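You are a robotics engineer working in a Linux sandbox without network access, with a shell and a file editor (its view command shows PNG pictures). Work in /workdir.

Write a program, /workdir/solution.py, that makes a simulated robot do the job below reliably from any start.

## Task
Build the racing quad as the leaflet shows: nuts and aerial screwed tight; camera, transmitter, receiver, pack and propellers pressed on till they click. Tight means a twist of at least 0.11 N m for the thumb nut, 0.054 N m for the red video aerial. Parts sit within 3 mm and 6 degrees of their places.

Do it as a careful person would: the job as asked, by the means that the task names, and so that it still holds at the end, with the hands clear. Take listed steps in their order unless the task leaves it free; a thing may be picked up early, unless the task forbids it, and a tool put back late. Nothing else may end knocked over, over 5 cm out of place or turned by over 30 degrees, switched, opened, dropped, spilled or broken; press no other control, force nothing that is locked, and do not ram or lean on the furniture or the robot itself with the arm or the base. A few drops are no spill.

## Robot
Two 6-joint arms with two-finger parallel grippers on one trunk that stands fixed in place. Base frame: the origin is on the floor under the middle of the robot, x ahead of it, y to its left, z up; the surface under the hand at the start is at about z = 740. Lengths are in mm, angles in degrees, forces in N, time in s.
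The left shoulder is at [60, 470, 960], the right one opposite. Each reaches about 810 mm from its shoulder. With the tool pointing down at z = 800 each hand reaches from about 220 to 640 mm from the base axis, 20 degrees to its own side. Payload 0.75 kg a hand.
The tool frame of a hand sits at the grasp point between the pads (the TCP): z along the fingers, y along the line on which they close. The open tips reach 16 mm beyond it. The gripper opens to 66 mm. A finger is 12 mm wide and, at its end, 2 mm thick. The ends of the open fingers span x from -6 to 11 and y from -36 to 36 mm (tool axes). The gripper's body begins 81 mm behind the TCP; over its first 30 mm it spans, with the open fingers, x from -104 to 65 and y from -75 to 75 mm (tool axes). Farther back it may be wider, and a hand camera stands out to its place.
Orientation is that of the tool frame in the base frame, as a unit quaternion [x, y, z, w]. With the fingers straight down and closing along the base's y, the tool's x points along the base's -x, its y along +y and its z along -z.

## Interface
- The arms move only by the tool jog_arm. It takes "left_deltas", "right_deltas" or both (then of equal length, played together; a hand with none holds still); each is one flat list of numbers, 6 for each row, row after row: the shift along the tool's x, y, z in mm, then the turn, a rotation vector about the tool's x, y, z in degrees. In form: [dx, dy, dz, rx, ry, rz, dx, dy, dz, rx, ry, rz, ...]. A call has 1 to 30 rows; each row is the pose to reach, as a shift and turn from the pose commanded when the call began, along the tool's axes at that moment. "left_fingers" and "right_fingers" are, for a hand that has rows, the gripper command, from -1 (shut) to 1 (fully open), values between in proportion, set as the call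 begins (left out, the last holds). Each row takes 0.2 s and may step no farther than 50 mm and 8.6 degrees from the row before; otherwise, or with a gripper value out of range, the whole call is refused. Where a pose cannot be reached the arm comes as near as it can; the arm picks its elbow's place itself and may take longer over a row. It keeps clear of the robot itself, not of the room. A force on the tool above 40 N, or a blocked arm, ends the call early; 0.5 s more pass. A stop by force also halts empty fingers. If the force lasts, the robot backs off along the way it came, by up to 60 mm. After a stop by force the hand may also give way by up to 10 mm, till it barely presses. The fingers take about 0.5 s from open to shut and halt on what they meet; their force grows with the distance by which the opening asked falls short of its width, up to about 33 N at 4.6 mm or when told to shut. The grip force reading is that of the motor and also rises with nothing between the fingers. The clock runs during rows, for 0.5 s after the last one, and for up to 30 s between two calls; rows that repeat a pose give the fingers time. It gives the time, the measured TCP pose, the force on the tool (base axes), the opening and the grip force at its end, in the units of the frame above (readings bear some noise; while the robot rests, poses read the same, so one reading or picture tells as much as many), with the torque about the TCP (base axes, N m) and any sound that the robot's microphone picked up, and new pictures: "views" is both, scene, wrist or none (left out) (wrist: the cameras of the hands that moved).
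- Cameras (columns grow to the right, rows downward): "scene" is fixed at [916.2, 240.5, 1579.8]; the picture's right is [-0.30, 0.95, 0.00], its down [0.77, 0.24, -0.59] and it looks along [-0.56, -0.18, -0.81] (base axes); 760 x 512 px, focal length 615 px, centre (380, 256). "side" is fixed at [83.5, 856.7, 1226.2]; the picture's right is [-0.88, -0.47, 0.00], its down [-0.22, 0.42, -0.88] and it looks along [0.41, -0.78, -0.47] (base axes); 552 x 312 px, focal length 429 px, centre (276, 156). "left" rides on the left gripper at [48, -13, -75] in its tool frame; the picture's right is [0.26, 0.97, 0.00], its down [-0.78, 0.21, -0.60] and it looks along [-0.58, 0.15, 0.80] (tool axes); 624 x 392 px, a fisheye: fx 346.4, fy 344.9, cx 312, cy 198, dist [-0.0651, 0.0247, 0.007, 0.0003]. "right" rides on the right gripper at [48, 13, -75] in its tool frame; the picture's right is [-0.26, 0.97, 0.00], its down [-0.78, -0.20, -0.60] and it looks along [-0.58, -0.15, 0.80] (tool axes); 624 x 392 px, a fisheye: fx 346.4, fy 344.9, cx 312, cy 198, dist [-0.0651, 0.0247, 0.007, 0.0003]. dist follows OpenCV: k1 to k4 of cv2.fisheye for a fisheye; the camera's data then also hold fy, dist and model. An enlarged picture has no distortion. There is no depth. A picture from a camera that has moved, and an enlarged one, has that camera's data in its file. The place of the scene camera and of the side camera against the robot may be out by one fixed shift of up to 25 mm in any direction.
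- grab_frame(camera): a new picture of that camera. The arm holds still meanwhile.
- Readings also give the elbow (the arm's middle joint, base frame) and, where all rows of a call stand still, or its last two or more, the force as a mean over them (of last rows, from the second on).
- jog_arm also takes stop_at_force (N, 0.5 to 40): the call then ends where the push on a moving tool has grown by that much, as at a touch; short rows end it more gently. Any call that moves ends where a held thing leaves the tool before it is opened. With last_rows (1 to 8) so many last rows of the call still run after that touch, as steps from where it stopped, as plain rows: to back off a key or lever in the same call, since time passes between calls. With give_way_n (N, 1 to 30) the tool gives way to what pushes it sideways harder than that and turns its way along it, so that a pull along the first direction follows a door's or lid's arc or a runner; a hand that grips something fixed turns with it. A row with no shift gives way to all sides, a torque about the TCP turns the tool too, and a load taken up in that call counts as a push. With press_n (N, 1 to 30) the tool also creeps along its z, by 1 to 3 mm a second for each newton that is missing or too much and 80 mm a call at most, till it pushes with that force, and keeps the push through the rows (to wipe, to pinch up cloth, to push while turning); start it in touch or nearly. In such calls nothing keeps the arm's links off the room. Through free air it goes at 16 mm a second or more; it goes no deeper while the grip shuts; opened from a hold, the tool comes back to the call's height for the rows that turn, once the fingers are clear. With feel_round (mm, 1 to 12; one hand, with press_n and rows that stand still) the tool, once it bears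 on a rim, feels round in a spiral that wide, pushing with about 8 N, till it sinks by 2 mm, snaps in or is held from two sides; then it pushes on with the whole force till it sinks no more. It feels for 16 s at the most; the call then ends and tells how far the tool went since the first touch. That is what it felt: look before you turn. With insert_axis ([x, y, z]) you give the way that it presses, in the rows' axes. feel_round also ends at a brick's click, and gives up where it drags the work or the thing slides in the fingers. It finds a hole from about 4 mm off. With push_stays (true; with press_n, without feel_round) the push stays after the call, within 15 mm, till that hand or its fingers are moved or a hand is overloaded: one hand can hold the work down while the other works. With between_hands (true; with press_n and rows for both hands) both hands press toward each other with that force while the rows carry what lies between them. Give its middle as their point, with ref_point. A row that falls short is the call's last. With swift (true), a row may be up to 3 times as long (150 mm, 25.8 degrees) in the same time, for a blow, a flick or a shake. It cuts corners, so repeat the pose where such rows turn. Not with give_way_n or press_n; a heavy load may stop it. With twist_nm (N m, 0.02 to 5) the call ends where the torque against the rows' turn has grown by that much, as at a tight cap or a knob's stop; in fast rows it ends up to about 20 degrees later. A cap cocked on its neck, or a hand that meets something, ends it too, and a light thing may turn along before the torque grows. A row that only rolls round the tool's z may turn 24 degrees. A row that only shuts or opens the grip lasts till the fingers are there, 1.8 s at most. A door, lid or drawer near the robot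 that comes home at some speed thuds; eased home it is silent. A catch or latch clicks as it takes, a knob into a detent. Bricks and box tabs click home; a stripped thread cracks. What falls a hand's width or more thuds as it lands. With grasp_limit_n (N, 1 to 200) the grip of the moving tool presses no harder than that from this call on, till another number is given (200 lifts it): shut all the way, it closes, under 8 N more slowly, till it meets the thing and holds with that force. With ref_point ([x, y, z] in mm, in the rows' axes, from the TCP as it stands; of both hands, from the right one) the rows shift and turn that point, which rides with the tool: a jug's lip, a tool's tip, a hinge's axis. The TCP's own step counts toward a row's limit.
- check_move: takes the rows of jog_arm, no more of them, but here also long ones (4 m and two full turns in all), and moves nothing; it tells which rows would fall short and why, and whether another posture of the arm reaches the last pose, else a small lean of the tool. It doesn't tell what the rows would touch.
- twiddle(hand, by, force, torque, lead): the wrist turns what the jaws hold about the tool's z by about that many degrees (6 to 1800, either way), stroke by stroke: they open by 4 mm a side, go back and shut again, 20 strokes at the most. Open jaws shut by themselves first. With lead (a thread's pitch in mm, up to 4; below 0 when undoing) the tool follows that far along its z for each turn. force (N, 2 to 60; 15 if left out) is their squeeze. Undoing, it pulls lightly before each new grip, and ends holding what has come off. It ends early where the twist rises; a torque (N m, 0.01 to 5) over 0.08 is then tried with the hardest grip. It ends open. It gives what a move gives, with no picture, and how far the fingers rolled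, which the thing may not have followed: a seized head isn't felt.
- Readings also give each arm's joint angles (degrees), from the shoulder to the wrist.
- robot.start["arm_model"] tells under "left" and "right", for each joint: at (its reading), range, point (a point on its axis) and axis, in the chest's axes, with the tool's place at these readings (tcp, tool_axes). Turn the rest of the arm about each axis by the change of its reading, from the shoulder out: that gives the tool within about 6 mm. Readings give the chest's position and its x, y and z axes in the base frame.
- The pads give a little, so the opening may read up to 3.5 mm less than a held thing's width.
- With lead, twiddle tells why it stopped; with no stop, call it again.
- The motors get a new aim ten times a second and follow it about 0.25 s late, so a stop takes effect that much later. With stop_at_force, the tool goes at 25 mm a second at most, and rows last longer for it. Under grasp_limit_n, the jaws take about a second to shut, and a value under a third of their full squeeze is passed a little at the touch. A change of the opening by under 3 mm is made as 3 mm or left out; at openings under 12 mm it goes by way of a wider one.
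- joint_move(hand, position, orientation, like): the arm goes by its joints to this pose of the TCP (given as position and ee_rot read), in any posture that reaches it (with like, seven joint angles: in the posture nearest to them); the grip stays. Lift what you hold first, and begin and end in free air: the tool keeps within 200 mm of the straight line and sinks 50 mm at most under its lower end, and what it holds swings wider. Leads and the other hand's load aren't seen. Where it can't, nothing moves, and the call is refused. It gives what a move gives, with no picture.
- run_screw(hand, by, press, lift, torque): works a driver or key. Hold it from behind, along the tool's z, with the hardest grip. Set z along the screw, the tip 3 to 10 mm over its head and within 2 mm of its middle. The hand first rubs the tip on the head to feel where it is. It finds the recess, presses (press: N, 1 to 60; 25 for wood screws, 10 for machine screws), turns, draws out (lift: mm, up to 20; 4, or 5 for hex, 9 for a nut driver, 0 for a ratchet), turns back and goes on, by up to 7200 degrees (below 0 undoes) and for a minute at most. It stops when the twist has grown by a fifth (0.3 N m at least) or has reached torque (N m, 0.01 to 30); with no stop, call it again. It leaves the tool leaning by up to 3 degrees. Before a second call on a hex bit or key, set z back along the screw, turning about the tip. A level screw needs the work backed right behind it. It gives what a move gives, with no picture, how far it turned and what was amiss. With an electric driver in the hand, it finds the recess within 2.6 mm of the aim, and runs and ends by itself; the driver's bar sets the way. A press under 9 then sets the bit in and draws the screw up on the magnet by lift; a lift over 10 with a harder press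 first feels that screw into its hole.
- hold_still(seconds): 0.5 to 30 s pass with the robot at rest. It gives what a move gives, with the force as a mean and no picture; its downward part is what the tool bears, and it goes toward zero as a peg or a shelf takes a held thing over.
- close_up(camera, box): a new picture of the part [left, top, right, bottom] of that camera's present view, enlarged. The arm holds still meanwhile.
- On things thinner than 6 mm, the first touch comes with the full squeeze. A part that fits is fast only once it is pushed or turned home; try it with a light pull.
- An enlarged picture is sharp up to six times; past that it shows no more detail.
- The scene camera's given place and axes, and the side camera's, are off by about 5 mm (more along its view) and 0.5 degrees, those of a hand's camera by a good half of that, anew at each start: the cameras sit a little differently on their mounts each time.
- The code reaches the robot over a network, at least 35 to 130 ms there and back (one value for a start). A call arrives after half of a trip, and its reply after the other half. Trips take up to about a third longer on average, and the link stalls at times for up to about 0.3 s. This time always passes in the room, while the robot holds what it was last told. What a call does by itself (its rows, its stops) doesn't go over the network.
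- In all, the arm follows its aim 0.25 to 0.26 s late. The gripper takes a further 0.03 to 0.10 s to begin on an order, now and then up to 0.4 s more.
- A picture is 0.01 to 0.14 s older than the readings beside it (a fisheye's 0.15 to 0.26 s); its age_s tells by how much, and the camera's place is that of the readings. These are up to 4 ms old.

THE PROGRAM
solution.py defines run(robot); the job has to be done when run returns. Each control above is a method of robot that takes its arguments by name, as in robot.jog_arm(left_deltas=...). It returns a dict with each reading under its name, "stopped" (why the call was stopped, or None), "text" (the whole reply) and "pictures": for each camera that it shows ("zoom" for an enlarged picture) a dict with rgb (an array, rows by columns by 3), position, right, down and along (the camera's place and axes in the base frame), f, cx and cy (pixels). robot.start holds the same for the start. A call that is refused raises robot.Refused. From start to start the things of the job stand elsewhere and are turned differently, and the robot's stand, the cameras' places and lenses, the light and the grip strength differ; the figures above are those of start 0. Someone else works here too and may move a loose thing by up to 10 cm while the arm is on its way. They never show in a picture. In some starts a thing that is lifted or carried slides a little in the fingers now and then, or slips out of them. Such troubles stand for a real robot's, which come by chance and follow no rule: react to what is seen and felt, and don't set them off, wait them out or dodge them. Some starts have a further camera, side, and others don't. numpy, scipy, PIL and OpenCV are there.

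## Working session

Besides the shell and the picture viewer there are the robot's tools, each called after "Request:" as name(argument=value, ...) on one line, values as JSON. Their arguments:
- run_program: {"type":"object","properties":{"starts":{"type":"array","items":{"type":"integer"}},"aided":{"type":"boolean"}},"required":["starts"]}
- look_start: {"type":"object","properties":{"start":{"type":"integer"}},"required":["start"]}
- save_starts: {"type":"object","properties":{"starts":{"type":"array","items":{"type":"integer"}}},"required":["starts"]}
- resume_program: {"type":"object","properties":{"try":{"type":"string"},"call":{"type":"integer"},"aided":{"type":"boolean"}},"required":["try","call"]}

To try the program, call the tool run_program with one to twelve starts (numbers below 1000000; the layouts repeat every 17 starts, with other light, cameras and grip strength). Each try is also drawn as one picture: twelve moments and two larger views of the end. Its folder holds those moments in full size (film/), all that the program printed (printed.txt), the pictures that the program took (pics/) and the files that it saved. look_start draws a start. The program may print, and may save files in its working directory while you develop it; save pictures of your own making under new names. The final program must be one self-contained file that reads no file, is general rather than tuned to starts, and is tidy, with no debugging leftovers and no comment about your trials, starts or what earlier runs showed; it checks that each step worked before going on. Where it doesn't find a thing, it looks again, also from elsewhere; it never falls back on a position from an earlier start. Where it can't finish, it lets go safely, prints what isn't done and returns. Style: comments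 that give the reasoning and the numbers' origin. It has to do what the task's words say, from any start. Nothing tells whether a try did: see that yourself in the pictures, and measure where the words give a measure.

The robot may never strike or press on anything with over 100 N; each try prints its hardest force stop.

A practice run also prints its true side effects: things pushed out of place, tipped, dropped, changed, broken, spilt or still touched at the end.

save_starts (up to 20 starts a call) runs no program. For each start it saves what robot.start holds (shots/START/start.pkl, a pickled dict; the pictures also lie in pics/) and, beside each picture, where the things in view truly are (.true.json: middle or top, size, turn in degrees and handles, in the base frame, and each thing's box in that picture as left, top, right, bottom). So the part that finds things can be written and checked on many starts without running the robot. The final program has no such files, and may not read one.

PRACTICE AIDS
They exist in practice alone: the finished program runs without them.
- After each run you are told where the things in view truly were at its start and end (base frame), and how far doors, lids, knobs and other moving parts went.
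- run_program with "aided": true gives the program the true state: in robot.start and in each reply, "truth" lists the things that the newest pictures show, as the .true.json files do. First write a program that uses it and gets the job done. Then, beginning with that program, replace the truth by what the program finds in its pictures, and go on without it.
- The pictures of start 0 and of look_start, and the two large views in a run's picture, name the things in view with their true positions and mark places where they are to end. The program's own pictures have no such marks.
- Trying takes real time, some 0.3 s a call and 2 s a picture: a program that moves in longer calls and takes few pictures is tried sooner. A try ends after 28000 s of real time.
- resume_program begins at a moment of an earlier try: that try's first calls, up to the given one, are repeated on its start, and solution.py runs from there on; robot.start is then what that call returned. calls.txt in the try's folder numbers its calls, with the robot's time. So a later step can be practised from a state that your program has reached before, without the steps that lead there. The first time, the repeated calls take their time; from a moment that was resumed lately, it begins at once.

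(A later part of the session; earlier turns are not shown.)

```bash
cd /workdir && cat src/f_*.py src/g_*.py
```

```text
# ============================================================================
# The arm: waist, shoulder and elbow, then roll, pitch and roll at the wrist.
# Lengths and limits are those of robot.start["arm_model"].
# ============================================================================
UPPER = np.array([59.55, 0, 300.0])
FORE, HAND = 300.0, 199.8
CRANK = np.degrees(np.arctan2(UPPER[0], UPPER[2]))     # the elbow's angle with the arm straight
LOWEST = np.array([-175, -104, CRANK + 13, -175, 12, -175])
HIGHEST = np.array([175, 70, 178, 175, 126, 175])


def chain(q):
    """The tool's pose, and each joint's axis and a point on it, all from the shoulder."""
    R, p, axes, points = np.eye(3), np.zeros(q.shape[:-1] + (3,)), [], []
    for j, (axis, link) in enumerate(zip((2, 1, 1, 2, 1, 2), (0 * Z, UPPER, FORE * Z, 0 * Z, 0 * Z, HAND * Z))):
        R = R @ spin(axis, q[..., j])
        axes.append(R[..., axis])
        points.append(p)
        p = p + R @ link
    return pose(R, p), np.stack(axes, -2), np.stack(points, -2)


def jacobian(q, point=None):
    """The turn (radians) and the move of a point of the tool for one degree of each joint."""
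    T, axes, points = chain(q)
    point = T[..., :3, 3] if point is None else point
    columns = np.concatenate([axes, np.cross(axes, point[..., None, :] - points)], -1)
    return np.radians(np.swapaxes(columns, -1, -2))


def solve_joints(T):
    """The angles that reach poses given from the shoulder, elbow up; NaN where too far."""
    R = T[..., :3, :3]
    x, y, z = np.moveaxis(T[..., :3, 3] - HAND * R[..., 2], -1, 0)
    upper = norm(UPPER)
    cos = (x * x + y * y + z * z - upper ** 2 - FORE ** 2) / (2 * upper * FORE)
    bend = np.arccos(np.where(np.abs(cos) < 1, cos, np.nan))
    waist, elbow = np.degrees(np.arctan2(y, x)), np.degrees(bend) + CRANK
    lift = np.arctan2(np.hypot(x, y), z) - np.arctan2(FORE * np.sin(bend), upper + FORE * cos)
    lift = np.degrees(lift) - CRANK
    M = spin(1, -lift - elbow) @ spin(2, -waist) @ R
    wrist = [np.arctan2(M[..., 1, 2], M[..., 0, 2]), np.arccos(np.clip(M[..., 2, 2], -1, 1)),
             np.arctan2(M[..., 2, 1], -M[..., 2, 0])]
    return np.stack([waist, lift, elbow, *np.degrees(wrist)], -1)


def leeway(q):
    """The degrees left to the nearest limit; far below 0 for a pose that is out of reach."""
    return np.nan_to_num(np.minimum(q - LOWEST, HIGHEST - q).min(-1), nan=-999)


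def weights_on(q):
    """Roughly the torque (N m) that the arm's own weight puts on each joint."""
    T, axes, points = chain(q)
    elbow, wrist = points[..., 2, :], points[..., 3, :]
    masses = ((1, 0.8, 0.6 * elbow), (2, 0.5, (elbow + wrist) / 2), (5, 0.9, wrist + 100 * T[..., :3, 2]))
    return sum(kg * 0.00981 * (np.cross(at[..., None, :] - points, -Z) * axes).sum(-1) * (np.arange(6) <= last)
               for last, kg, at in masses)


class Calibration:
    """What lies between an arm's readings and the truth, learnt from its camera's fixes.

    Each joint is off by a constant, by its load and a little by its own angle;
    the shoulder stands and leans a little amiss, and so does the camera.
    """

    SPREAD = np.r_[np.full(6, 3.0), np.full(6, 0.5), np.full(12, 0.35), np.full(3, 0.5), np.full(3, 8.0),
                   np.full(3, 0.4), np.full(3, 1.5)]
    MIDDLE = np.array([0, 30, 70, 0, 70, 0.0])
    ROUGH = np.diag(np.r_[np.radians([0.12] * 3), [0.45] * 3] ** 2)     # what the model leaves over

    def __init__(self, shoulder, mount):
        self.shoulder, self.mount = shoulder, mount
        self.x, self.covariance = np.zeros(len(self.SPREAD)), np.diag(self.SPREAD ** 2)
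        self.fixes = []

    def _terms(self, q):
        a = np.radians(q - self.MIDDLE)
        return np.stack([np.ones_like(q), weights_on(q), np.sin(a), np.cos(a) - 1], -2)

    def _offsets(self, q):
        return (self._terms(q) * self.x[:24].reshape(4, 6)).sum(-2)

    @property
    def _base(self):
        return pose(exp_rot(np.radians(self.x[24:27])), self.shoulder + self.x[27:30])

    @property
    def _seat(self):
        """The tool's frame, as the camera sees the fingers, against the arm's last link."""
        return pose(exp_rot(np.radians(self.x[30:33])), self.x[33:36])

    def tool(self, q):
        return self._base @ chain(q + self._offsets(q))[0] @ self._seat

    def joints(self, T, rounds=3):
        """The readings at which the tool is truly there; with no rounds, good to a degree or two."""
        true = solve_joints(inv(self._base) @ T @ inv(self._seat))
        q = true - self._offsets(self.MIDDLE)
        for _ in range(rounds):
            q = true - self._offsets(q)
        return q

    def _slopes(self, q):
        """The camera's poses at these readings, and how each unknown moves them."""
        tool = self.tool(q)
        camera = tool @ self.mount
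        eye = camera[:, :3, 3]
        J = jacobian(q + self._offsets(q), eye - self._base[:3, 3])
        blocks = [(J[:, :, None, :] * self._terms(q)[:, None]).reshape(len(q), 6, 24)]
        for frame in (pose(None, np.tile(self._base[:3, 3], (len(q), 1))), tool):
            axes = np.swapaxes(frame[:, :3, :3], 1, 2)
            turn = np.radians(np.concatenate([axes, np.cross(axes, (eye - frame[:, :3, 3])[:, None])], 2))
            blocks += [np.swapaxes(b, 1, 2) for b in (turn, np.concatenate([0 * axes, axes], 2))]
        return camera, np.concatenate(blocks, 2)

    def doubt(self, q):
        """The covariance of the camera's pose at a reading."""
        J = self._slopes(q[None])[1][0]
        return J @ self.covariance @ J.T + self.ROUGH

    def learn(self, rounds=2, slack=0.0):
        """Fit all fixes.  Their x and y count to the nearest square, and less with slack (mm)."""
        q, seen, noise = (np.array(column) for column in zip(*self.fixes))
        information = np.linalg.inv(noise + self.ROUGH + np.diag([0, 0, 0, 1, 1, 0]) * slack ** 2)
        prior = np.diag(self.SPREAD ** -2)
        for k in range(rounds):
            camera, J = self._slopes(q)
            miss = gap(seen, camera)
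            miss[:, 3:5] = wrap(miss[:, 3:5], PITCH)
            size = np.einsum("ni,nij,nj->n", miss, information, miss)
            weighted = information / (1 + size / max(15, 2 * np.median(size)))[:, None, None] @ J
            self.covariance = np.linalg.inv(prior + np.einsum("nia,nib->ab", J, weighted))
            self.x = self.x + self.covariance @ (np.einsum("nia,ni->a", weighted, miss) - prior @ self.x)
        return miss

    def begin(self):
        """The first fit: by turn and height alone, then with the grid's phase that suits best."""
        miss = self.learn(6, slack=1000)
        self.x[27:29] += np.angle(np.exp(2j * np.pi * miss[:, 3:5] / PITCH).sum(0)) / (2 * np.pi) * PITCH
        for slack in (5, 2, 0):
            miss = self.learn(3, slack)
        return miss


# ============================================================================
# Moving an arm and looking with its camera.
# ============================================================================
OPEN = 66.0


class Arm:
    """One arm.  Paths are lists of joint readings; poses are true poses of the tool."""

    # Every joint comes to its last stop the same way round, so friction leaves it
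    # short by a like amount each time.  The run-up lifts the tool some 30 mm.
    RUN_UP = np.array([-0.7, -2.5, -1.3, 1.5, 3.0, 1.5])
    STIFFNESS = np.array([330, 330, 330, 150, 150, 150])    # N m a radian, from pressing on the bench
    RUN_IN = (1, 1, 0.7, 0.5, 0.35, 0.22, 0.12, 0.06, 0.02, 0, 0)

    def __init__(self, robot, side):
        self.robot, self.side = robot, side
        self.sign = 1 if side == "left" else -1
        start = robot.start
        self.shoulder = np.add(start["arm_model"][side]["point"][1], start["chest position"])
        self.snaps = 0                  # how many clicks were heard while it moved
        self.read(start)
        self.aim, self.lag = self.q.copy(), np.zeros(6)
        self.way = np.zeros(6)
        # How far each joint trails its aim (degrees) going up in angle, and going down.
        self.trail = np.array([[-0.14, -0.42, -0.4, -0.2, -0.2, -0.2], [0.12, 1.3, 0.4, 0.2, 0.25, 0.15]])
        self.short = np.array([0.16, 0.37, 0.31, 0.14, 0.17, 0.03])     # the same at the end of a slow run
        self.lens = {k: v for k, v in start["pictures"][side].items() if k != "rgb"}
        axes = Rotation.from_matrix(np.array([self.lens[k] for k in ("right", "down", "along")]).T)
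        mount = inv(chain(self.q)[0]) @ pose(axes.as_matrix(), self.lens["position"] - self.shoulder)
        self.calibration = Calibration(self.shoulder, mount)
        self.patch, self.patched_at = np.zeros(6), EYE
        self.grey = None
        self.held, self.held_width, self.in_hand, self.weighed = None, 0.0, EYE, 0.0

    def read(self, reply):
        """The tool's pose is read more finely than the joints, so it sharpens their angles."""
        side = self.side
        q = np.delete(reply[side + "_joint angles"], 2) * np.where([1, 0, 0, 1, 0, 1], -self.sign, 1)
        read = pose(Rotation.from_quat(reply[side + "_ee_rot"]).as_matrix(),
                    reply[side + "_position"] - self.shoulder)
        J, trust = jacobian(q), belief(0.04, 0.06)
        self.q = q + np.linalg.solve(J.T @ trust @ J + np.eye(6) / 0.03 ** 2,
                                     J.T @ trust @ gap(read, chain(q)[0]))
        self.reply, self.width = reply, reply[side + "_grip_width"]
        self.snaps += any(sound in str(reply.get("heard")) for sound in ("snap", "click"))
        self.force = np.array(reply.get(side + "_mean force", reply[side + "_ft_force"]), float)

    # ------------------------------------------------------------ true poses
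    @property
    def mount(self):
        return self.calibration.mount

    def _patch(self, T):
        """The newest fix mends the calibration, the less the farther from where it was made."""
        way = gap(T, self.patched_at)
        share = np.exp(-(norm(way[3:]) / 150) ** 2 - (norm(way[:3]) / 0.6) ** 2)
        centre = self.patched_at[:3, 3]
        return shift(share * self.patch[3:]) @ about(centre, exp_rot(share * self.patch[:3]))

    def tool_at(self, q):
        T = self.calibration.tool(q)
        return self._patch(T) @ T

    @property
    def tool(self):
        return self.tool_at(self.q)

    def joints(self, T):
        return self.calibration.joints(inv(self._patch(T)) @ T)

    def truly(self, camera):
        """Take this as where the camera truly is now."""
        self.patched_at = self.calibration.tool(self.q)
        self.patch = gap(camera @ inv(self.mount), self.patched_at)

    # ---------------------------------------------------------------- moving
    def send(self, aims, **options):
        """Play these joint aims as rows.  False if the robot stopped on the way."""
        rows, last = [], self.aim
        for aim in aims:
            step = gap(*chain(np.array([aim, last]))[0])
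            count = int(max(norm(step[3:]) / 44, np.degrees(norm(step[:3])) / 7.5, np.abs(aim - last).max() / 12)) + 1
            rows += [last + (aim - last) * (k + 1) / count for k in range(count)]
            last = aim
        for part in np.array_split(np.array(rows), -(-len(rows) // 30)):
            steps = inv(chain(self.aim)[0]) @ chain(part)[0]
            deltas = np.c_[steps[:, :3, 3], np.degrees(log_rot(steps[:, :3, :3]))]
            self.read(self.robot.jog_arm(**{self.side + "_deltas": deltas.ravel().tolist()}, **options))
            self.aim = part[-1]
            if self.reply["stopped"]:
                # A stop makes the pose reached the pose commanded.
                self.aim, self.lag, self.way = self.q.copy(), np.zeros(6), np.zeros(6)
                return False
        return True

    def _trail(self, q, way):
        """The shoulder's friction grows with its load, which is 6 N m halfway out."""
        load = np.ones(6)
        load[1] = max(weights_on(q)[1], 1.5) / 6
        return np.where(way > 0, self.trail[0], self.trail[1] * load), load

    def follow(self, path, pace=38.0, rest=2, **options):
        """Go along a path at up to 'pace' mm a row, easing in and out; what is out of reach is left off.

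        Where a joint turns round, its aim first jumps across the band in which it sticks.
        """
        path = np.array([self.q, *(q for q in path if leeway(q) > -3)])
        if len(path) == 1:
            return False
        steps = np.diff(path, axis=0)
        middles = np.einsum("nij,nj->ni", jacobian(path[:-1] + steps / 2), steps)
        lengths = np.maximum(np.linalg.norm(middles[:, 3:], axis=1),
                             np.maximum(300 * np.linalg.norm(middles[:, :3], axis=1), 3 * np.abs(steps).max(1)))
        marks = np.r_[0, np.cumsum(lengths + 1e-6)]
        aims, gone, speed, last = [], 0.0, 0.0, self.q
        self.lag = self.q - self.aim
        while gone < marks[-1]:
            speed = min(pace, 1.6 * speed + 0.2 * pace, 0.55 * (marks[-1] - gone) + 0.8)
            gone = min(gone + speed, marks[-1])
            q = np.array([np.interp(gone, marks, column) for column in path.T])
            ahead = np.array([np.interp(gone + 4, marks, column) for column in path.T]) - last
            moving = np.abs(ahead) > 0.12
            turned = moving & (np.sign(ahead) != self.way)
            self.way = np.where(moving, np.sign(ahead), self.way)
            renew = turned | moving & (gone > 25)
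            self.lag = np.where(renew, self._trail(q, self.way)[0], self.lag)
            aims.append(q - self.lag)
            last = q
        went = self.send(aims + aims[-1:] * rest, **options)
        if went and marks[-1] > 60:
            trail, load = self._trail(self.q, self.way)
            tail = path[-1] - np.array([np.interp(marks[-1] - 30, marks, column) for column in path.T])
            miss = np.clip(self.q - self.aim - trail, -0.5, 0.5) * (tail * self.way > 0.6)
            self.trail += 0.2 * miss * np.array([self.way > 0, (self.way < 0) / load])
        return went

    def line(self, T):
        """The path that takes the tool straight to a pose."""
        here = self.tool
        step = gap(T, here)
        count = int(max(norm(step[3:]) / 12, np.degrees(norm(step[:3])) / 5)) + 1
        return [self.joints(between(here, T, (k + 1) / count)) for k in range(count)]

    def run_up(self, q, point):
        """A step of all the joints, each well beyond its friction, that lifts a point of the tool straight up."""
        J = jacobian(q, apply(chain(q)[0], point))[3:5]
        free, tries = [0, 3, 4], []
        for signs in itertools.product((1, -1), repeat=3):
            step = self.RUN_UP.copy()
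            step[free] *= signs
            A = J[:, free] * np.abs(step[free])
            change = -A.T @ np.linalg.solve(A @ A.T + 0.3 * np.eye(2), J @ step)
            step[free] += change * np.abs(step[free])
            small = np.maximum(0.7 - np.abs(step / self.RUN_UP), 0).sum()
            tries.append((0.3 * norm(change) + norm(J @ step) + 8 * small - 0.1 * sum(signs), step))
        return min(tries, key=lambda one: one[0])[1]

    def above(self, T, point):
        """The joint angles from which the run to this pose begins."""
        goal = self.joints(T)
        return goal + self.run_up(goal, point) if leeway(goal) > 0 else goal

    def settle(self, T, point, within=0.4, tries=6):
        """Bring a point of the tool to its place, with run-ups till it is near enough."""
        goal = self.joints(T)
        if leeway(goal) < 0:
            return False
        step = self.run_up(goal, point)
        for k in range(tries):
            if (self.q - goal)[1] > 0.6 * step[1] and not self.follow([goal + step], 16, 0):
                return False
            self.way = -np.sign(step)
            aim = goal + self.way * self.short
            if not self.send([aim + share * step for share in self.RUN_IN]):
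                return False
            miss = apply(self.tool, point) - apply(T, point)
            if miss[2] > 3.5:
                return False
            self.short -= 0.35 * self.way * np.clip(self.q - goal, -0.6, 0.6)
            if norm(miss[:2]) < within * (1 + 0.2 * k) and abs(miss[2]) < max(within, 1.5 - within):
                break
        return True

    def creep(self, step, pace=2.0, **options):
        """Shift the aim without regard to where the arm is, so that no joint is kicked."""
        here, count = self.tool, int(norm(step) / pace) + 2
        start = self.joints(here)
        return self.send([self.aim + self.joints(shift(step * min(k + 1, count) / count) @ here) - start
                          for k in range(count + 1)], **options)

    def flex(self, force, point):
        """How far the aims must lead the joints for a point of the tool to push with this force."""
        return np.degrees(np.degrees(jacobian(self.q, apply(chain(self.q)[0], point))[3:].T @ force) / 1000 / self.STIFFNESS)

    def rise(self, height, **options):
        """Go straight up, gently at first."""
        return self.follow(self.line(shift(0, 0, height) @ self.tool), 12, **options)

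    def fingers(self, width, **options):
        command = float(np.clip(2 * width / OPEN - 1, -1, 1))
        return self.send([self.aim] * 3, **{self.side + "_fingers": command}, **options)

    # --------------------------------------------------------------- looking
    def zoom(self, target=None, radius=60.0):
        """An enlarged picture of a ball round the target, or of the whole middle of the view."""
        camera, lens = self.tool @ self.mount, self.lens
        size, centre, half = np.array([624, 392]), np.array([312, 196]), 196
        if target is not None:
            local = apply(inv(camera), target)
            off = np.arctan2(norm(local[:2]), local[2])
            centre = (lens["cx"], lens["cy"]) + lens["f"] * off * (1 + lens["dist"][0] * off ** 2) * unit(local[:2])
            half = int(np.clip(lens["f"] * np.arctan2(radius, norm(local)), 55, 196))
        corner = np.clip(centre - half, 0, size - 2 * half).astype(int)
        box = np.r_[corner, corner + 2 * half].tolist()
        picture = Picture(self.robot.close_up(camera=self.side, box=box)["pictures"]["zoom"], camera, self.grey)
        self.grey = picture.grey
        picture.q, picture.width = self.q, self.width
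        picture.blockers = [(FINGERS[side], inv(self.mount) @ shift(0, side * self.width / 2, 0), 1.0) for side in (-1, 1)]
        return picture
```

```bash
cd /workdir && cat src/i_*.py src/j_*.py src/k_*.py
```

```text
# ============================================================================
# The parts, and where each may be gripped.
# ============================================================================
FINGERS = {side: finger(side) for side in (-1, 1)}
PAD = np.array([2.5, 0, 12.0])          # the middle of what touches: 4 mm behind the tips, in the tool's frame


class Grips:
    """All the ways to hold a shape: poses of the tool in the shape's frame, widths and costs.

    A row names the middle between two faces, their axis, their distance and a cost.
    The axis None stands for every diameter of something that is round about z.
    Each grip comes once more 2 mm shallower, for where the tips would meet the ground.
    """

    STEP = 10

    def __init__(self, shape, rows):
        tools, extras = [], []
        for (centre, axis, width, cost), shallow in itertools.product(rows, (0, 1)):
            for y in spin(2, np.arange(10 * shallow, 360, 20)) @ Y if axis is None else (axis, -axis):
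                z = np.array([rot(y, a) @ (X if y[2] else Z) for a in range(5 * shallow, 360, self.STEP)])
                R = np.stack([np.cross(y, z), np.tile(y, (len(z), 1)), z], -1)
                tools.append(pose(R, centre - R @ (PAD + 2 * shallow * Z)))
                extras += [(width, cost + 0.6 * shallow)] * len(z)
        self.tools, (self.widths, self.costs) = np.concatenate(tools), np.array(extras, float).T
        points = np.r_[shape.face_points[:250], shape.vertices]
        self.costs[self._pinched(apply(inv(self.tools), points), self.widths[:, None])] = np.inf

    @staticmethod
    def _pinched(points, widths):
        """Whether the fingers would close on something other than the faces, or the body meet the part."""
        x, y, z = np.moveaxis(points, -1, 0)
        cuts = np.array(FINGER_CUTS[::-1]).T
        x0, x1, y0 = (np.interp(z, cuts[0], column) for column in cuts[1:4])
        return ((z < 17) & (x > x0 - 1) & (x < x1 + 1) & (np.abs(y) - widths / 2 > y0 + 1.2) | (z < -55)).any(1)

    def rolled(self, steps):
        """For each grip, the index of the one that comes in so many steps farther round its axis."""
        count, index = 360 // self.STEP, np.arange(len(self.tools))
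        return index - index % count + (index + steps) % count


BASE = Kind("base plate", base_plate(), "red", (0, 0, -3))
MOTOR_ARM = Kind("motor arm", motor_arm(), "red", (80, 0, 9), grips=[
    ((36, 0, 3), Y, 13.1, 0), ((62, 0, 3), Y, 13.1, 0.2), ((72, 0, 3), Y, 13.1, 0.4),
    ((MOTOR, 0, 16), None, 24.1, 1.5), ((62, 0, 3), Z, 6.5, 2)])
CONTROLLER = Kind("speed controller", speed_controller(), "green", (2, 0, 4.5), grips=[
    ((0, 0, 6), Y, 42, 0), ((6, 0, 5.5), X, 54, 1.5)])
FLIGHT = Kind("flight controller", flight_controller(), "blue", (0, 0, 4.5), grips=[
    ((0, 0, 6), Y, 42.2, 0), ((0, 0, 5.5), X, 42, 1.5)])
CAMERA = Kind("camera", nose_camera(), "red", (-1, 0, 12), grips=[
    ((0, 0, 18), Y, 19, 0), ((0, 0, 12), Y, 19, 0.1), ((-4.45, 0, 15), X, 27.9, 0.6), ((0, 0, 12), Z, 24, 0.3)])
TRANSMITTER = Kind("transmitter", transmitter(), "gold", (0.5, 0, 8), grips=[
    ((0, 0, 11), Y, 24, 0), ((0, 0, 11), X, 22.2, 0), ((0, 0, 8), Y, 24, 0.1), ((0, 0, 8), X, 22.2, 0.1),
    ((SOCKET, 0, 23.5), None, 5.8, 1.5)])
TOP = Kind("top plate", top_plate(), "orange", (0, 0, 2), grips=[
    ((4, 0, 9.5), Y, 41.2, 0), ((0, 0, 2), Y, 56.2, 1), ((-12, 0, 9.5), Y, 41.2, 0.5), ((20, 0, 9.5), Y, 41.2, 0.5)])
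NUT = Kind("thumb nut", thumb_nut(), "gold", (0, 0, 5.525), 0, True, grips=[((0, 0, 6.8), None, 13.8, 0)])
PACK = Kind("pack", race_pack(), "yellow", (0.5, 0, 13), grips=[
    ((0, 0, 18), Y, 34, 0), ((-16, 0, 18), Y, 34, 1), ((16, 0, 18), Y, 34, 1), ((0, 0, 13), Y, 34, 0.3),
    ((0, 0, 13), Z, 26, 0.3)])
RECEIVER = Kind("receiver", receiver(), "cream", (0, 0, 6), 4, grips=[((0, 0, 8), X, 22, 0), ((0, 0, 8), Y, 22, 0)])
AERIAL = Kind("aerial", aerial(), "red", (0, 0, 36), 0, grips=[((0, 0, 63), None, 18, 0)])
PURPLE, GREEN = (Kind(colour + " propeller", propeller(colour, pitch), colour, (0, 0, 4.45), 2, True,
                      grips=[((0, 0, 6.3), X, 12.8, 0)]) for colour, pitch in (("purple", -21), ("green", 21)))
KIT = [TOP, PACK, AERIAL, FLIGHT, CONTROLLER, CAMERA, TRANSMITTER, RECEIVER] + 2 * [PURPLE, GREEN] \
    + 4 * [MOTOR_ARM, NUT]


# ============================================================================
# What lies on the bench, and how much room it leaves a hand.
# ============================================================================
MAT_HALF = np.array([150.0, 390.0])     # the jig is in the middle of the mat
LEAFLET = 172.0                         # this far behind the jig's middle it rises, leaning away at 45 degrees


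class Thing:
    """A part: its pose (None while it is not known) and, once it is mounted, its seat."""

    def __init__(self, kind, T=None):
        self.kind, self.shape, self.T, self.seat = kind, kind.shape, T, None
        self.last = np.full(3, -999.0)  # where it was when it went missing
        self.fresh = True               # it still lies where it was first seen
        self.failed = []                # grips that did not work

    @property
    def centre(self):
        return apply(self.T, self.shape.centre)


def skin(solids, step):
    """Points about a step apart all over the sides of four-sided solids."""
    points = []
    for solid in solids:
        for face in solid.faces:
            a, b, c, d = solid.vertices[list(face)]
            u, v = (np.linspace(0, 1, int(max(norm(p), norm(q)) / step) + 2)[:, None]
                    for p, q in ((b - a, c - d), (d - a, c - b)))
            points.append(((1 - v[:, None]) * (a + u * (b - a)) + v[:, None] * (d + u * (c - d))).reshape(-1, 3))
    return np.unique(np.concatenate(points).round(1), axis=0)


FINGER_SKIN = np.r_[skin(FINGERS[1].solids[:1], 5.5), skin(FINGERS[1].solids[1:], 11)]
BODY_SKIN = skin([Solid("black", rect(*box[:4]), *box[4:]) for box in BODY_BOXES], 22)
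SLACK = 5.0                             # each open finger stands this far off the part


class Relief:
    """The height of everything, on a 1 mm grid, with its outlines grown by several margins."""

    LOW, HIGH = np.array([0, -660]), np.array([900, 660])
    MARGINS = (2, 4, 7, 16)

    def __init__(self, heights):
        self.maps = {}
        for k in range(1, self.MARGINS[-1] + 1):
            heights = cv2.dilate(heights, cv2.getStructuringElement(cv2.MORPH_CROSS if k % 2 else cv2.MORPH_RECT, (3, 3)))
            if k in self.MARGINS:
                self.maps[k] = heights

    @classmethod
    def cells(cls, points):
        size = cls.HIGH - cls.LOW
        x, y = (np.clip(points[..., k] + (0.5 - cls.LOW[k]), 0, size[k] - 1).astype(np.int32) for k in (0, 1))
        return x * size[1] + y

    def over(self, points, margin):
        """The least height of each set of points over the relief."""
        return (points[..., 2] - self.maps[margin].take(self.cells(points))).min(-1)

    def finger_room(self, tools, openings, margins=(2,)):
        """The least height of the fingers over the relief, for each pose and each margin."""
        local = FINGER_SKIN + np.minimum(openings, OPEN)[:, None, None] / 2 * Y
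        local = np.concatenate([local, local * (1, -1, 1)], 1).astype(np.float32)
        points = local @ np.swapaxes(tools[:, :3, :3], 1, 2).astype(np.float32) + tools[:, None, :3, 3].astype(np.float32)
        cells = self.cells(points)
        return [(points[..., 2] - self.maps[margin].take(cells)).min(-1) for margin in margins]

    def crowding(self, tools, widths, least):
        """A cost for each pose of a hand round so wide a part; infinite without room for the least slack."""
        cost = np.full(len(tools), np.inf)
        body = apply(tools.astype(np.float32), BODY_SKIN)
        free = np.nonzero(self.over(body, 7) > 3)[0]
        tight = self.finger_room(tools[free], widths[free] + 2 * least)[0]
        free, tight = free[tight > 0.8], tight[tight > 0.8]
        wide = np.array(self.finger_room(tools[free], widths[free] + 2 * SLACK, self.MARGINS[:3]))
        cost[free] = 0.6 * np.maximum(2 - tight, 0) + (1.5, 1, 0.4) @ (wide < 0.5) \
            + 0.1 * np.clip(12 - self.over(body[free], 16), 0, 12)
        return cost

    def opening(self, tool, width, least):
        """How wide to open round a part: by the full slack if there is room."""
        openings = np.minimum(width + 2 * np.linspace(SLACK, least, 4), OPEN)
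        clear = self.finger_room(np.array([tool] * 4), openings)[0] > 0.5
        return float(openings[clear.argmax() if clear.any() else -1])

    def passes(self, tools, width, load=None):
        """For each pose, whether a hand and the points that it carries are well clear of everything."""
        fingers = FINGER_SKIN + width / 2 * Y
        points = np.r_[BODY_SKIN, fingers, fingers * (1, -1, 1), np.zeros((0, 3)) if load is None else load]
        return self.over(apply(tools, points), 16) > 14


class Bench:
    """The base plate in its jig, the parts, and the fixed things around them."""

    def __init__(self, middle, base=None):
        self.base = Thing(BASE, base)
        self.things = [Thing(kind) for kind in KIT]
        self.middle = np.array(middle)
        places = np.dstack(np.meshgrid(*map(np.arange, Relief.LOW, Relief.HIGH), indexing="ij"))
        x, y = np.moveaxis(places, -1, 0)
        self.ground = np.where(self.on_mat(places), MAT, TABLE).astype(np.float32)
        behind = (x > self.middle[0] + LEAFLET) & (np.abs(y - self.middle[1]) < 220)
        self.ground[behind] += x[behind] - self.middle[0] - LEAFLET + 5
        # The robot's own platform, and the column of each arm.
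        self.ground[x < 165] = 865
        self.ground[np.hypot(x - 60, np.abs(y) - 470) < 105] = 1000
        self.bare = self.on_mat(places)
        self.strange = np.zeros_like(self.bare)

    def on_mat(self, points):
        return (np.abs(points[..., :2] - self.middle) < MAT_HALF).all(-1)

    @property
    def box(self):
        """Where parts may lie: from the table's near edge to the leaflet, and 80 mm past the mat's ends."""
        return self.middle - (215, MAT_HALF[1] + 80), self.middle + (LEAFLET, MAT_HALF[1] + 80)

    def known(self, *but):
        return [thing for thing in [self.base] + self.things if thing.T is not None and thing not in but]

    def loose(self):
        return [thing for thing in self.things if thing.T is not None and not thing.seat]

    def lose(self, thing):
        thing.last, thing.T, thing.seat, thing.fresh = thing.centre, None, None, False

    def move(self, thing, T):
        """Give a thing a new pose, and take along what is mounted on it."""
        for other in self.things:
            if other.seat and other.seat.host is thing:
                self.move(other, T @ inv(thing.T) @ other.T)
        thing.T = T

    def others(self, *but):
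        return [(thing.shape, thing.T) for thing in self.known(*but)]

    def heights(self, things):
        heights = np.where(self.strange, np.maximum(self.ground, MAT + 12), self.ground)
        for thing in things:
            points = apply(thing.T, np.r_[thing.shape.face_points, thing.shape.edge_points])
            np.maximum.at(heights.reshape(-1), Relief.cells(points), points[:, 2])
        return heights

    def footprint(self, things):
        """How far these things stand out from the ground."""
        return Relief(self.heights(things) - self.heights([]))

    def relief(self, *but):
        return Relief(self.heights(self.known(*but)))

    def rested(self, kind, T, within):
        """The pose laid flat on the mat or the table, if no corner has to move more than so much for it."""
        corners = apply(T, kind.shape.vertices)
        flat = kind.settled(T, MAT if self.on_mat(apply(T, kind.balance)) else TABLE)
        return flat if np.linalg.norm(apply(flat, kind.shape.vertices) - corners, axis=1).max() < within else T

    def vacate(self, thing):
        """A part has left its place: the mat is bare there, unless the part stood on a rest or a pin."""
        under = self.footprint([thing])
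        if thing.kind is AERIAL and thing.fresh or thing.T[2, 2] > 0.998 and thing.T[2, 3] > MAT + 5 and thing.fresh:
            self.ground[under.maps[2] > 0] = thing.T[2, 3] + (0 if thing.kind in (MOTOR_ARM, TOP) else 10)
        else:
            self.bare |= (under.maps[16] > 0) & (self.ground == MAT)
        thing.fresh = False

    def note_clutter(self, pictures):
        """Whatever is seen on the mat and is no part is a rest or a pin, up to 12 mm high."""
        volume = Volume(pictures, *self.box, self.on_mat, self.others(), MAT + 12)
        back = np.c_[np.eye(2)[::-1], Relief.LOW - volume.low[:2]] / volume.STEP[0]
        bare, seen, wood = (cv2.warpAffine(
            volume.level(z, channel)[1], back, self.ground.shape[::-1], flags=cv2.INTER_LINEAR | cv2.WARP_INVERSE_MAP)
            for z, channel in ((MAT, -2), (MAT, -1), (MAT + 7, HUES.index("wood"))))
        inner = cv2.erode(self.bare.astype(np.uint8), np.ones((17, 17), np.uint8)) > 0
        parts = self.footprint(self.known())
        self.ground[inner & (wood > 0.5) & (parts.maps[2] == 0)] = MAT + 8
        self.strange = inner & (seen > 0.6) & (bare < 0.55 * seen) & (parts.maps[16] == 0)
        self.bare &= bare > 0.45

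    def explain(self, thing):
        """A part that is found late may be what was taken for clutter."""
        self.strange &= self.footprint([thing]).maps[16] == 0


# ============================================================================
# Planning.  A part often cannot go to its seat in one grip: it lies on its
# side, or only the other arm reaches the seat.  So the cheapest chain of grips
# is sought, with the part set down on bare mat in between.
# ============================================================================
Plan = collections.namedtuple("Plan", "cost arm grip start goal direct")
RELAY = 3.0                             # the cost of one more setting down


def awkwardness(arm, tools):
    """A cost for each pose of the tool; infinite where the arm cannot be there, and 40 mm higher."""
    q = arm.calibration.joints(tools, 0)
    room = np.minimum(leeway(q), leeway(arm.calibration.joints(shift(0, 0, 40) @ tools, 0)) + 2)
    lean = np.degrees(np.arccos(np.clip(-tools[..., 2, 2], -1, 1)))
    dip = np.degrees(np.arccos(np.clip(-(tools[..., :3, :3] @ arm.mount[:3, 2])[..., 2], -1, 1)))
    # A nearly straight elbow or wrist moves coarsely, and a camera that looks along the bench sees little.
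    cost = (lean / 40) ** 2 + (dip / 70) ** 4 + (np.maximum(36 - q[..., 2] + CRANK, 0) / 12) ** 2 \
        + (np.maximum(35 - q[..., 4], 0) / 15) ** 2 + (np.maximum(15 - room, 0) / 12) ** 2
    return np.where(room > 4, cost, np.inf)


def grip_costs(arms, kind, poses, relief, slack=3.0):
    """The cost of each grip (last index) for each arm (middle index) on a part in each of these poses."""
    grips = kind.grips
    costs = np.full((len(poses), len(arms), len(grips.tools)), np.inf)
    down = np.einsum("ki,gij->kgj", poses[:, 2, :3], grips.tools[:, :3, :3])
    usable = (down[..., 2] < -0.6) & (np.abs(down[..., 1]) < 0.45) & np.isfinite(grips.costs)
    k, g = np.nonzero(usable)
    tools = poses[k] @ grips.tools[g]
    each = np.stack([awkwardness(arm, tools) for arm in arms], 1) + (grips.costs[g] + 5 * down[k, g, 1] ** 2)[:, None]
    reached = np.nonzero(np.isfinite(each).any(1))[0]
    for part in np.array_split(reached, len(reached) // 300 + 1):
        each[part] += relief.crowding(tools[part], grips.widths[g[part]], slack)[:, None]
    costs[k, :, g] = each
    return costs


def free_spots(bench, thing, arms, aside):
    """Poses on bare mat in which to set a part down: for each turn, the best for both arms and for either.

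    A part that is to stay 'aside' keeps out of the square that the finished quad fills.
    """
    kind, poses = thing.kind, []
    free = bench.bare & (bench.heights(bench.known(thing)) <= MAT)
    if aside:
        free[:, np.abs(np.arange(Relief.LOW[1], Relief.HIGH[1]) - bench.middle[1]) < 135] = False
    room = cv2.distanceTransform(cv2.morphologyEx(free.astype(np.uint8), cv2.MORPH_OPEN, np.ones((5, 5), np.uint8)),
                                 cv2.DIST_L2, 3)
    places = np.stack(np.meshgrid(*(m + np.arange(-h, h, 12) for m, h in zip(bench.middle, MAT_HALF)), [MAT]), -1)
    places = places.reshape(-1, 3)
    far = np.array([np.linalg.norm(places - arm.shoulder, axis=1) for arm in arms])
    wishes = [np.maximum(far.max(0), 540)] + [np.abs(d - 480) + 0.3 * far.max(0) for d in far]
    # Set down upright, or lying as it does, or on a flat side.
    rests = [rest for rest in kind.rests if rest[2, 2] > 0.99 or kind is not AERIAL and (
        np.abs(rest[2, :3]).max() > 0.98 and rest[2, 2] > -0.5 or kind.tilt_between(rest[2, :3], thing.T[2, :3]) < 20)]
    for rest in rests:
        for turn in range(0, 360, 20) if kind.turns or rest[2, 2] < 0.99 else (0,):
            T = pose(rot(Z, turn)) @ rest
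            least = room.take(Relief.cells(places[:, None] + apply(T, kind.shape.edge_points[:60]))).min(1)
            for wish, count in zip(wishes, (3, 1, 1)):
                worth = np.where(least > 9, 3 * np.minimum(least, 35) - wish, -np.inf)
                for _ in range(count):
                    best = worth.argmax()
                    if np.isfinite(worth[best]):
                        poses.append(shift(places[best]) @ T)
                        worth[np.linalg.norm(places - places[best], axis=1) < 90] = -np.inf
    return np.reshape(poses, (-1, 4, 4))


def first_grips(arms, thing, relief):
    """The poses that a lying part may have once the fingers have shut on it, and the grips' costs for each.

    Fingers that close askew turn a loose part into line with them: about the vertical
    if it has the room, and a tall part also about a level axis.
    """
    kind, T = thing.kind, thing.T
    turns = [(Z, a) for a in ((0,) if kind in (NUT, AERIAL, PURPLE, GREEN) else (0, -14, 14, -28, 28))]
    tips = [(X, 0)] + [(axis, a) for axis in T[:3, :3].T if abs(axis[2]) < 0.5 for a in (-20, 20)] * (kind is PACK)
    centre, points = apply(T, kind.balance), kind.shape.edge_points[:300]
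    least = min(relief.over(apply(T, points), 2), 0) - 1
    turns = [turn for turn in turns if relief.over(apply(about(centre, rot(*turn)) @ T, points), 2) > least]
    starts = np.array([about(centre, rot(*turn) @ rot(*tip)) @ T for turn in turns for tip in tips])
    extras = np.array([(turn[1] ** 2 + tip[1] ** 2) / 100 for turn in turns for tip in tips])
    return starts, grip_costs(arms, kind, starts, relief) + extras[:, None, None]


def plan(bench, arms, thing, seat=None, without=()):
    """The first leg of the cheapest way to a seat, or with none to a place aside."""
    kind, relief = thing.kind, bench.relief(thing, *without)
    grips = kind.grips
    starts, firsts = first_grips(arms, thing, relief)
    first = firsts.min(0)
    for tool in thing.failed:
        first += 2.5 * (np.abs(grips.tools[:, :3, :3] - tool[:3, :3]).max((1, 2)) < 0.25)
    aside = seat is None
    goals = free_spots(bench, thing, arms, True) if aside else seat.goals()
    last = grip_costs(arms, kind, goals, relief, 3.0 if aside else 0.5)
    if seat and seat.way == "screw":
        # The grip has to serve for the first stroke too: 40 degrees clockwise at the least, better 80.
        ends = [np.roll(last.reshape(-1, 18, *last.shape[1:]), k, 1).reshape(last.shape) for k in range(5)]
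        last = np.max(ends[:3], 0) + np.minimum(0.3 * np.max(ends, 0), 2.5)
    if not np.isfinite(first).any() or not np.isfinite(last).any():
        return None
    # The grip at the seat counts most, since that is where precision is needed.
    last *= 1 if aside else 1.5
    ahead = last.min(0)
    if (first + ahead).min() < first.min() + ahead.min() + RELAY:
        spots = np.zeros((0, 4, 4))
    else:
        spots = free_spots(bench, thing, arms, False)
    take = grip_costs(arms, kind, spots, relief)
    # Let go up to 20 degrees short of lying flat, a part drops the rest of the way.
    shorts = [(grips.rolled(k), 0.5 * k * k) for k in ((-2, -1, 0, 1, 2) if kind is not AERIAL else (0,))]
    leave = np.min([take[..., index] + cost for index, cost in shorts], 0)
    via = np.full((len(spots) + 1, *ahead.shape), np.inf)
    for _ in range(3):
        via[:-1] = leave + RELAY + (take + np.minimum(ahead, via.min(0))).min((1, 2))[:, None, None]
    total = first + np.minimum(ahead, via.min(0))
    if not np.isfinite(total).any():
        return None
    a, g = np.unravel_index(total.argmin(), total.shape)
    start = starts[firsts[:, a, g].argmin()]
    if ahead[a, g] <= via[:, a, g].min():
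        return Plan(total[a, g], arms[a], g, start, goals[last[:, a, g].argmin()], True)
    k = via[:, a, g].argmin()
    index = min(shorts, key=lambda short: take[k, a, short[0][g]] + short[1])[0]
    return Plan(total[a, g], arms[a], g, start, spots[k] @ grips.tools[index[g]] @ inv(grips.tools[g]), False)
```

```bash
cd /workdir && cat src/l_*.py
```

```text
# ============================================================================
# Getting about and looking: the survey, close looks, and the search for what
# is not where it was.
# ============================================================================
DOWN = np.diag([-1.0, 1, -1])           # the fingers down, the camera on the side away from the robot
# For each picture of an arm's survey: its aim from the mat's middle (y to the arm's own side),
# its distance, and how far it looks aside from the shoulder's line and off the vertical.
SURVEY = [(-150, 380, 290, -10, 22), (-30, 320, 300, 50, 32), (100, 380, 300, 10, 25), (100, 190, 310, 20, 28),
          (-30, 230, 290, -50, 30), (-150, 190, 290, 25, 22), (-150, 0, 300, -15, 25), (-30, 90, 300, 35, 32),
          (90, 10, 320, 0, 30)]


def mat_in_scene(data):
    """Roughly the middle of the mat: where a rectangle of its size is bluer than the wood around."""
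    picture = Picture(data, pose(np.array([data[k] for k in ("right", "down", "along")]).T, data["position"]))
    places = np.dstack(np.meshgrid(np.arange(160, 820, 4.0), np.arange(-680, 680, 4.0), [MAT], indexing="ij"))
    pixels = picture.project(places)[0]
    red, green, blue = np.moveaxis(lookup(picture.rgb.astype(np.float32), pixels), -1, 0)
    seen = (picture.inside(pixels) & (green > 70)).astype(np.float32)
    tint = np.clip((blue - red) / (green + 20), -0.4, 0.1) * seen
    inner, outer = (np.array([cv2.boxFilter(layer, -1, tuple(int(n) for n in (MAT_HALF[::-1] + rim) / 2), normalize=False)
                              for layer in (tint, seen)]) for rim in (0, 36))
    contrast = inner[0] / (inner[1] + 50) - (outer - inner)[0] / ((outer - inner)[1] + 50)
    contrast[(np.abs(places[..., :2] - (480, 0)) > (110, 200)).any(-1)] = -np.inf
    return places.reshape(-1, 3)[contrast.argmax(), :2]


def widened(covariance, lever):
    """The covariance of a pose anew for a point so far away."""
    return carry(lever) @ covariance @ carry(lever).T


class Lookout:
    """Both arms and the bench: it moves the hands about and keeps track of the parts."""

    def __init__(self, robot):
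        self.arms = [Arm(robot, "left"), Arm(robot, "right")]
        self.bench = Bench(mat_in_scene(robot.start["pictures"]["scene"]))
        self.parked = set()

    # ---------------------------------------------------------------- travel
    def park(self, arm):
        """Up and back beside its own shoulder, where the other arm never comes."""
        if arm not in self.parked:
            self._go(arm, arm.joints(pose(DOWN, (300, 430 * arm.sign, 1040))), 0)
            self.parked.add(arm)

    def travel(self, arm, goal, opening=None):
        if leeway(goal) < -1:
            return False
        for other in self.arms:
            if other is not arm:
                self.park(other)
        self.parked.discard(arm)
        return self._go(arm, goal, 3, opening)

    def _go(self, arm, goal, rest, opening=None):
        """By the joints, and as low as is safe: straight up at both ends, then the shoulder raised if need be."""
        relief = self.bench.relief(arm.held)
        load = apply(arm.in_hand, arm.held.shape.edge_points[:150]) if arm.held else None
        width = max(arm.width, opening or 0)

        def lift(q):
            ways = [arm.joints(shift(0, 0, height) @ arm.tool_at(q)) for height in (15, 30, 45, 60)]
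            ways = np.array([q] + [way for way in ways if leeway(way) > 0])
            clear = relief.passes(arm.calibration.tool(ways), width, load)
            return list(ways[:clear.argmax() + 1 if clear.any() else None])

        up, down = lift(arm.q), lift(goal)[::-1]
        for raised in (0, 2, 4, 6, 9, 12, 16, 20):
            across = np.linspace(up[-1], down[0], 30) - raised * np.eye(6)[1]
            if relief.passes(arm.calibration.tool(across), width, load).all():
                break
        options = {} if opening is None else {arm.side + "_fingers": 2 * opening / OPEN - 1}
        return arm.follow(up[1:] + [across[0], across[-1]] + down, 26 if arm.held else 38, rest, **options)

    def viewpoint(self, arm, target, distance, wish=None, earlier=()):
        """Joint angles for a picture of the target: along the wish, or else unlike the earlier pictures."""
        ray = unit((-0.42, 0.13 * arm.sign, 0.9))       # it passes well clear of the open fingers
        turn, dip, roll = (a.ravel() for a in np.meshgrid(
            np.arange(0, 360, 15), (20, 26, 32, 39, 47, 55), np.arange(-135, 181, 45)))
        R = spin(2, turn) @ spin(1, -dip) @ spin(2, roll) @ DOWN @ align(ray, Z)
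        tools = pose(R, target - R @ (arm.mount[:3, 3] + distance * ray))
        q = arm.calibration.joints(tools, 0)
        cost = np.abs(q - arm.q).max(1) / 90 + (np.maximum(15 - leeway(q), 0) / 10) ** 2
        if wish is None:
            # Straight down, the lamps glare in the parts' tops.
            cost += ((dip - 30) / 16) ** 2
            for picture in earlier:
                apart = np.degrees(np.arccos(np.clip(R @ ray @ unit(target - picture.camera[:3, 3]), -1, 1)))
                cost += (np.maximum(45 - apart, 0) / 14) ** 2
        else:
            cost += 150 * (1 - R @ ray @ wish) + np.abs(roll) / 90
        order = np.argsort(np.where(leeway(q) > 5, cost, np.inf))[:min(200, (leeway(q) > 5).sum())]
        order = order[self.bench.relief().passes(tools[order], OPEN)] if len(order) else order
        return arm.joints(tools[order[0]]) if len(order) else None

    # ------------------------------------------------------------ calibration
    def measure_fingers(self, arm):
        """The camera sits a little off its given place; the fingers in its picture tell by how much."""
        arm.fingers(22)
        arm.send([arm.aim] * 3)
        picture = arm.zoom(apply(arm.tool, (0, 0, 5)), 55)
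        picture.camera, picture.blockers = EYE, []
        pair = Shape([s for side in (-1, 1) for s in finger(side, arm.width).solids[:2]], 1)
        only = pair.edge_points[:, 2] > -20
        found = fit(pair, inv(arm.mount), [picture], belief(0.4, 2.5), 5, most=1000, only=only)
        if found.edges > 0.4:
            arm.calibration.mount = inv(found.T)
        return found.edges > 0.4

    def survey(self, arm):
        """Pictures of this arm's half of the bench."""
        pictures = []
        for x, y, distance, aside, dip in SURVEY:
            target = np.r_[self.bench.middle + (x, y * arm.sign), MAT]
            wish = rot(Z, heading(target - arm.shoulder) + aside * arm.sign) @ rot(Y, -dip) @ -Z
            q = self.viewpoint(arm, target, distance, wish)
            if q is not None and self.travel(arm, q, OPEN):
                pictures.append(arm.zoom())
        return pictures

    def calibrate(self, arm, pictures):
        """Learn the arm's errors from the grid in its first pictures, and give these their true cameras."""
        calibration = arm.calibration
        for round_ in range(3):
            fixes = []
            for picture in pictures:
                picture.camera = calibration.tool(picture.q) @ arm.mount
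                grid = Grid(picture)
                prior = np.linalg.inv(calibration.doubt(picture.q)) / (4 if round_ == 1 else 1)
                found = grid.usable and (grid.track(picture.camera, prior) if round_ else grid.search(picture.camera))
                if found:
                    fixes.append((picture.q, found[0], np.linalg.inv(found[1] + belief(30, 100))))
                    picture.camera = found[0]
            if len(fixes) < 4:
                return False
            calibration.fixes = fixes
            calibration.learn(3) if round_ else calibration.begin()
        return True

    def begin(self):
        """Calibrate both arms, tie them together by the base plate, and find the parts."""
        pictures, bench = [], self.bench
        for arm in self.arms:
            mine = []
            for attempt in range(3):
                for x in (-20, 70):
                    q = self.viewpoint(arm, np.r_[bench.middle + (x, 150 * arm.sign), MAT], 260)
                    if attempt or q is None or self.travel(arm, q) and self.measure_fingers(arm):
                        break
                mine += self.survey(arm)
                wide = 70 + 60 * attempt
                found = self.calibrate(arm, mine) and find_all(
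                    [BASE], mine, bench.middle - (wide + 60, wide), bench.middle + (wide + 60, wide), bench.on_mat, [])
                if found:
                    break
            else:
                return False
            base = found[0][1].T
            if bench.base.T is None:
                self.bench = bench = Bench(base[:2, 3], base)
            # The grid leaves each arm's world in doubt by whole squares.
            step = np.r_[PITCH * np.round((bench.base.T - base)[:2, 3] / PITCH), 0]
            arm.calibration.shoulder = arm.calibration.shoulder + step
            for picture in mine:
                picture.camera = shift(step) @ picture.camera
            pictures += mine
        self.recognise(pictures, *bench.box)
        if len(bench.loose()) < len(KIT):
            pictures = self.sweep() + pictures[::2]
            self.recognise(pictures, *bench.box)
        bench.note_clutter(pictures)
        return True

    # ---------------------------------------------------------------- looking
    def snap(self, arm, target=None, radius=70.0, host=None, free=True):
        """A picture whose camera is placed by the grid, and then by the edges of a thing whose pose is known.

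        'Free' pictures, taken with the hand touching nothing, also better the calibration.
        """
        picture = arm.zoom(target, radius)
        doubt = arm.calibration.doubt(arm.q) * (2 if free else 9)
        grid = Grid(picture, self.bench.on_mat)
        found = grid.usable and grid.track(picture.camera, np.linalg.inv(doubt))
        if found:
            picture.camera, information = found
            doubt = np.linalg.inv(information + np.linalg.inv(doubt))
            if free:
                arm.calibration.fixes.append((arm.q, picture.camera, np.linalg.inv(information + belief(30, 100))))
                arm.calibration.learn(1)
        if host:
            held = [(arm.held.shape, picture.camera @ inv(arm.mount) @ arm.in_hand)] if arm.held else []
            others = nearby(host.shape, host.T, self.bench.others(host, arm.held)) + held
            doubt = widened(doubt, host.centre - picture.camera[:3, 3]) + np.linalg.inv(belief(0.3, 0.4))
            picture.host = fit(host.shape, host.T, [picture], np.linalg.inv(doubt), 2.5, others, 900)
            if picture.host.edges > 0.35:
                picture.camera = host.T @ inv(picture.host.T) @ picture.camera
        arm.truly(picture.camera)
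        return picture

    def nearest(self, point):
        """The arm for a look at a point: the nearer one, or the one that is out if it is nearly as near."""
        def effort(arm):
            return max(norm(point - arm.shoulder), 660) - 30 * (arm not in self.parked)

        return min((arm for arm in self.arms if not arm.held), key=effort)

    def look(self, target, radius, count, distance, earlier=(), arm=None, host=None):
        """So many pictures of a place, from different sides."""
        arm, pictures = arm or self.nearest(target), []
        for _ in range(count):
            for farther in (0, 40, 90):
                q = self.viewpoint(arm, target, distance + farther, earlier=[*earlier, *pictures])
                if q is not None:
                    break
            if q is not None and self.travel(arm, q, OPEN):
                pictures.append(self.snap(arm, target, radius, host))
        return pictures

    def recognise(self, pictures, low, high):
        """Check the loose parts that these pictures show within a box, and find those that are missing."""
        bench = self.bench
        for thing in bench.loose():
            points = apply(thing.T, thing.shape.face_points[:30])
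            if (low < thing.centre[:2]).all() and (thing.centre[:2] < high).all() \
                    and sum(picture.shows(points).mean() for picture in pictures) > 1.5 \
                    and not best_fit(thing.kind, [thing.T], pictures, bench.others(thing)):
                bench.lose(thing)
        missing = [thing for thing in bench.things if thing.T is None]
        for kind, found in find_all([thing.kind for thing in missing], pictures, low, high, bench.on_mat, bench.others()):
            thing = min((thing for thing in missing if thing.kind is kind and thing.T is None),
                        key=lambda thing: norm(thing.last - found.T[:3, 3]))
            thing.T = bench.rested(kind, found.T, 3.5)
            bench.explain(thing)

    def inspect(self, thing, arm=None):
        """Measure a loose part from near by.  False if it is not there."""
        kind, pictures = thing.kind, []
        radius = max(thing.shape.radius + 20, 55)
        for count in (3 if kind.aliases[3:] else 2, 2):
            pictures += self.look(thing.centre, radius, count, max(165, 2.4 * radius), pictures, arm)
            others = self.bench.others(thing)
            found = pictures and best_fit(kind, [thing.T], pictures, others, True)
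            if not found:
                found = pictures and find_all([kind], pictures, thing.centre[:2] - 70, thing.centre[:2] + 70,
                                              self.bench.on_mat, others)
                found = found and found[0][1]
            if found and found.quality > 0.5:
                break
        if not found:
            self.bench.lose(thing)
            return False
        found = fit(thing.shape, found.T, pictures, belief(3, 1.5), 1.5, nearby(thing.shape, found.T, others), 900)
        thing.T = self.bench.rested(kind, found.T, 1.2)
        return True

    def search(self, thing):
        """Look for a part round its last place, and then all over the bench."""
        bench = self.bench
        low, high = bench.box
        if thing.last[2] > 0:
            pictures = []
            for dx, dy in ((0, 0), (-55, -55), (-55, 55), (55, 55), (55, -55)):
                target = np.r_[np.clip(thing.last[:2] + (dx, dy), low + 50, high - 60), MAT]
                pictures += self.look(target, 200, 1, 250, pictures[-2:])
            self.recognise(pictures, np.maximum(thing.last[:2] - 150, low), np.minimum(thing.last[:2] + 150, high))
        if thing.T is None:
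            self.recognise(self.sweep(), low, high)
        return thing.T is not None

    def sweep(self):
        """Pictures of the whole bench, nearer than those of the survey."""
        pictures = []
        for arm in sorted(self.arms, key=lambda arm: arm in self.parked):
            for x, y in itertools.product((-150, -20, 100), (390, 280, 170, 50)):
                target = np.r_[self.bench.middle + (x, (440 - y if x == -20 else y) * arm.sign), MAT]
                pictures += self.look(target, 200, 1, 250, pictures[-2:], arm)
        return pictures
```

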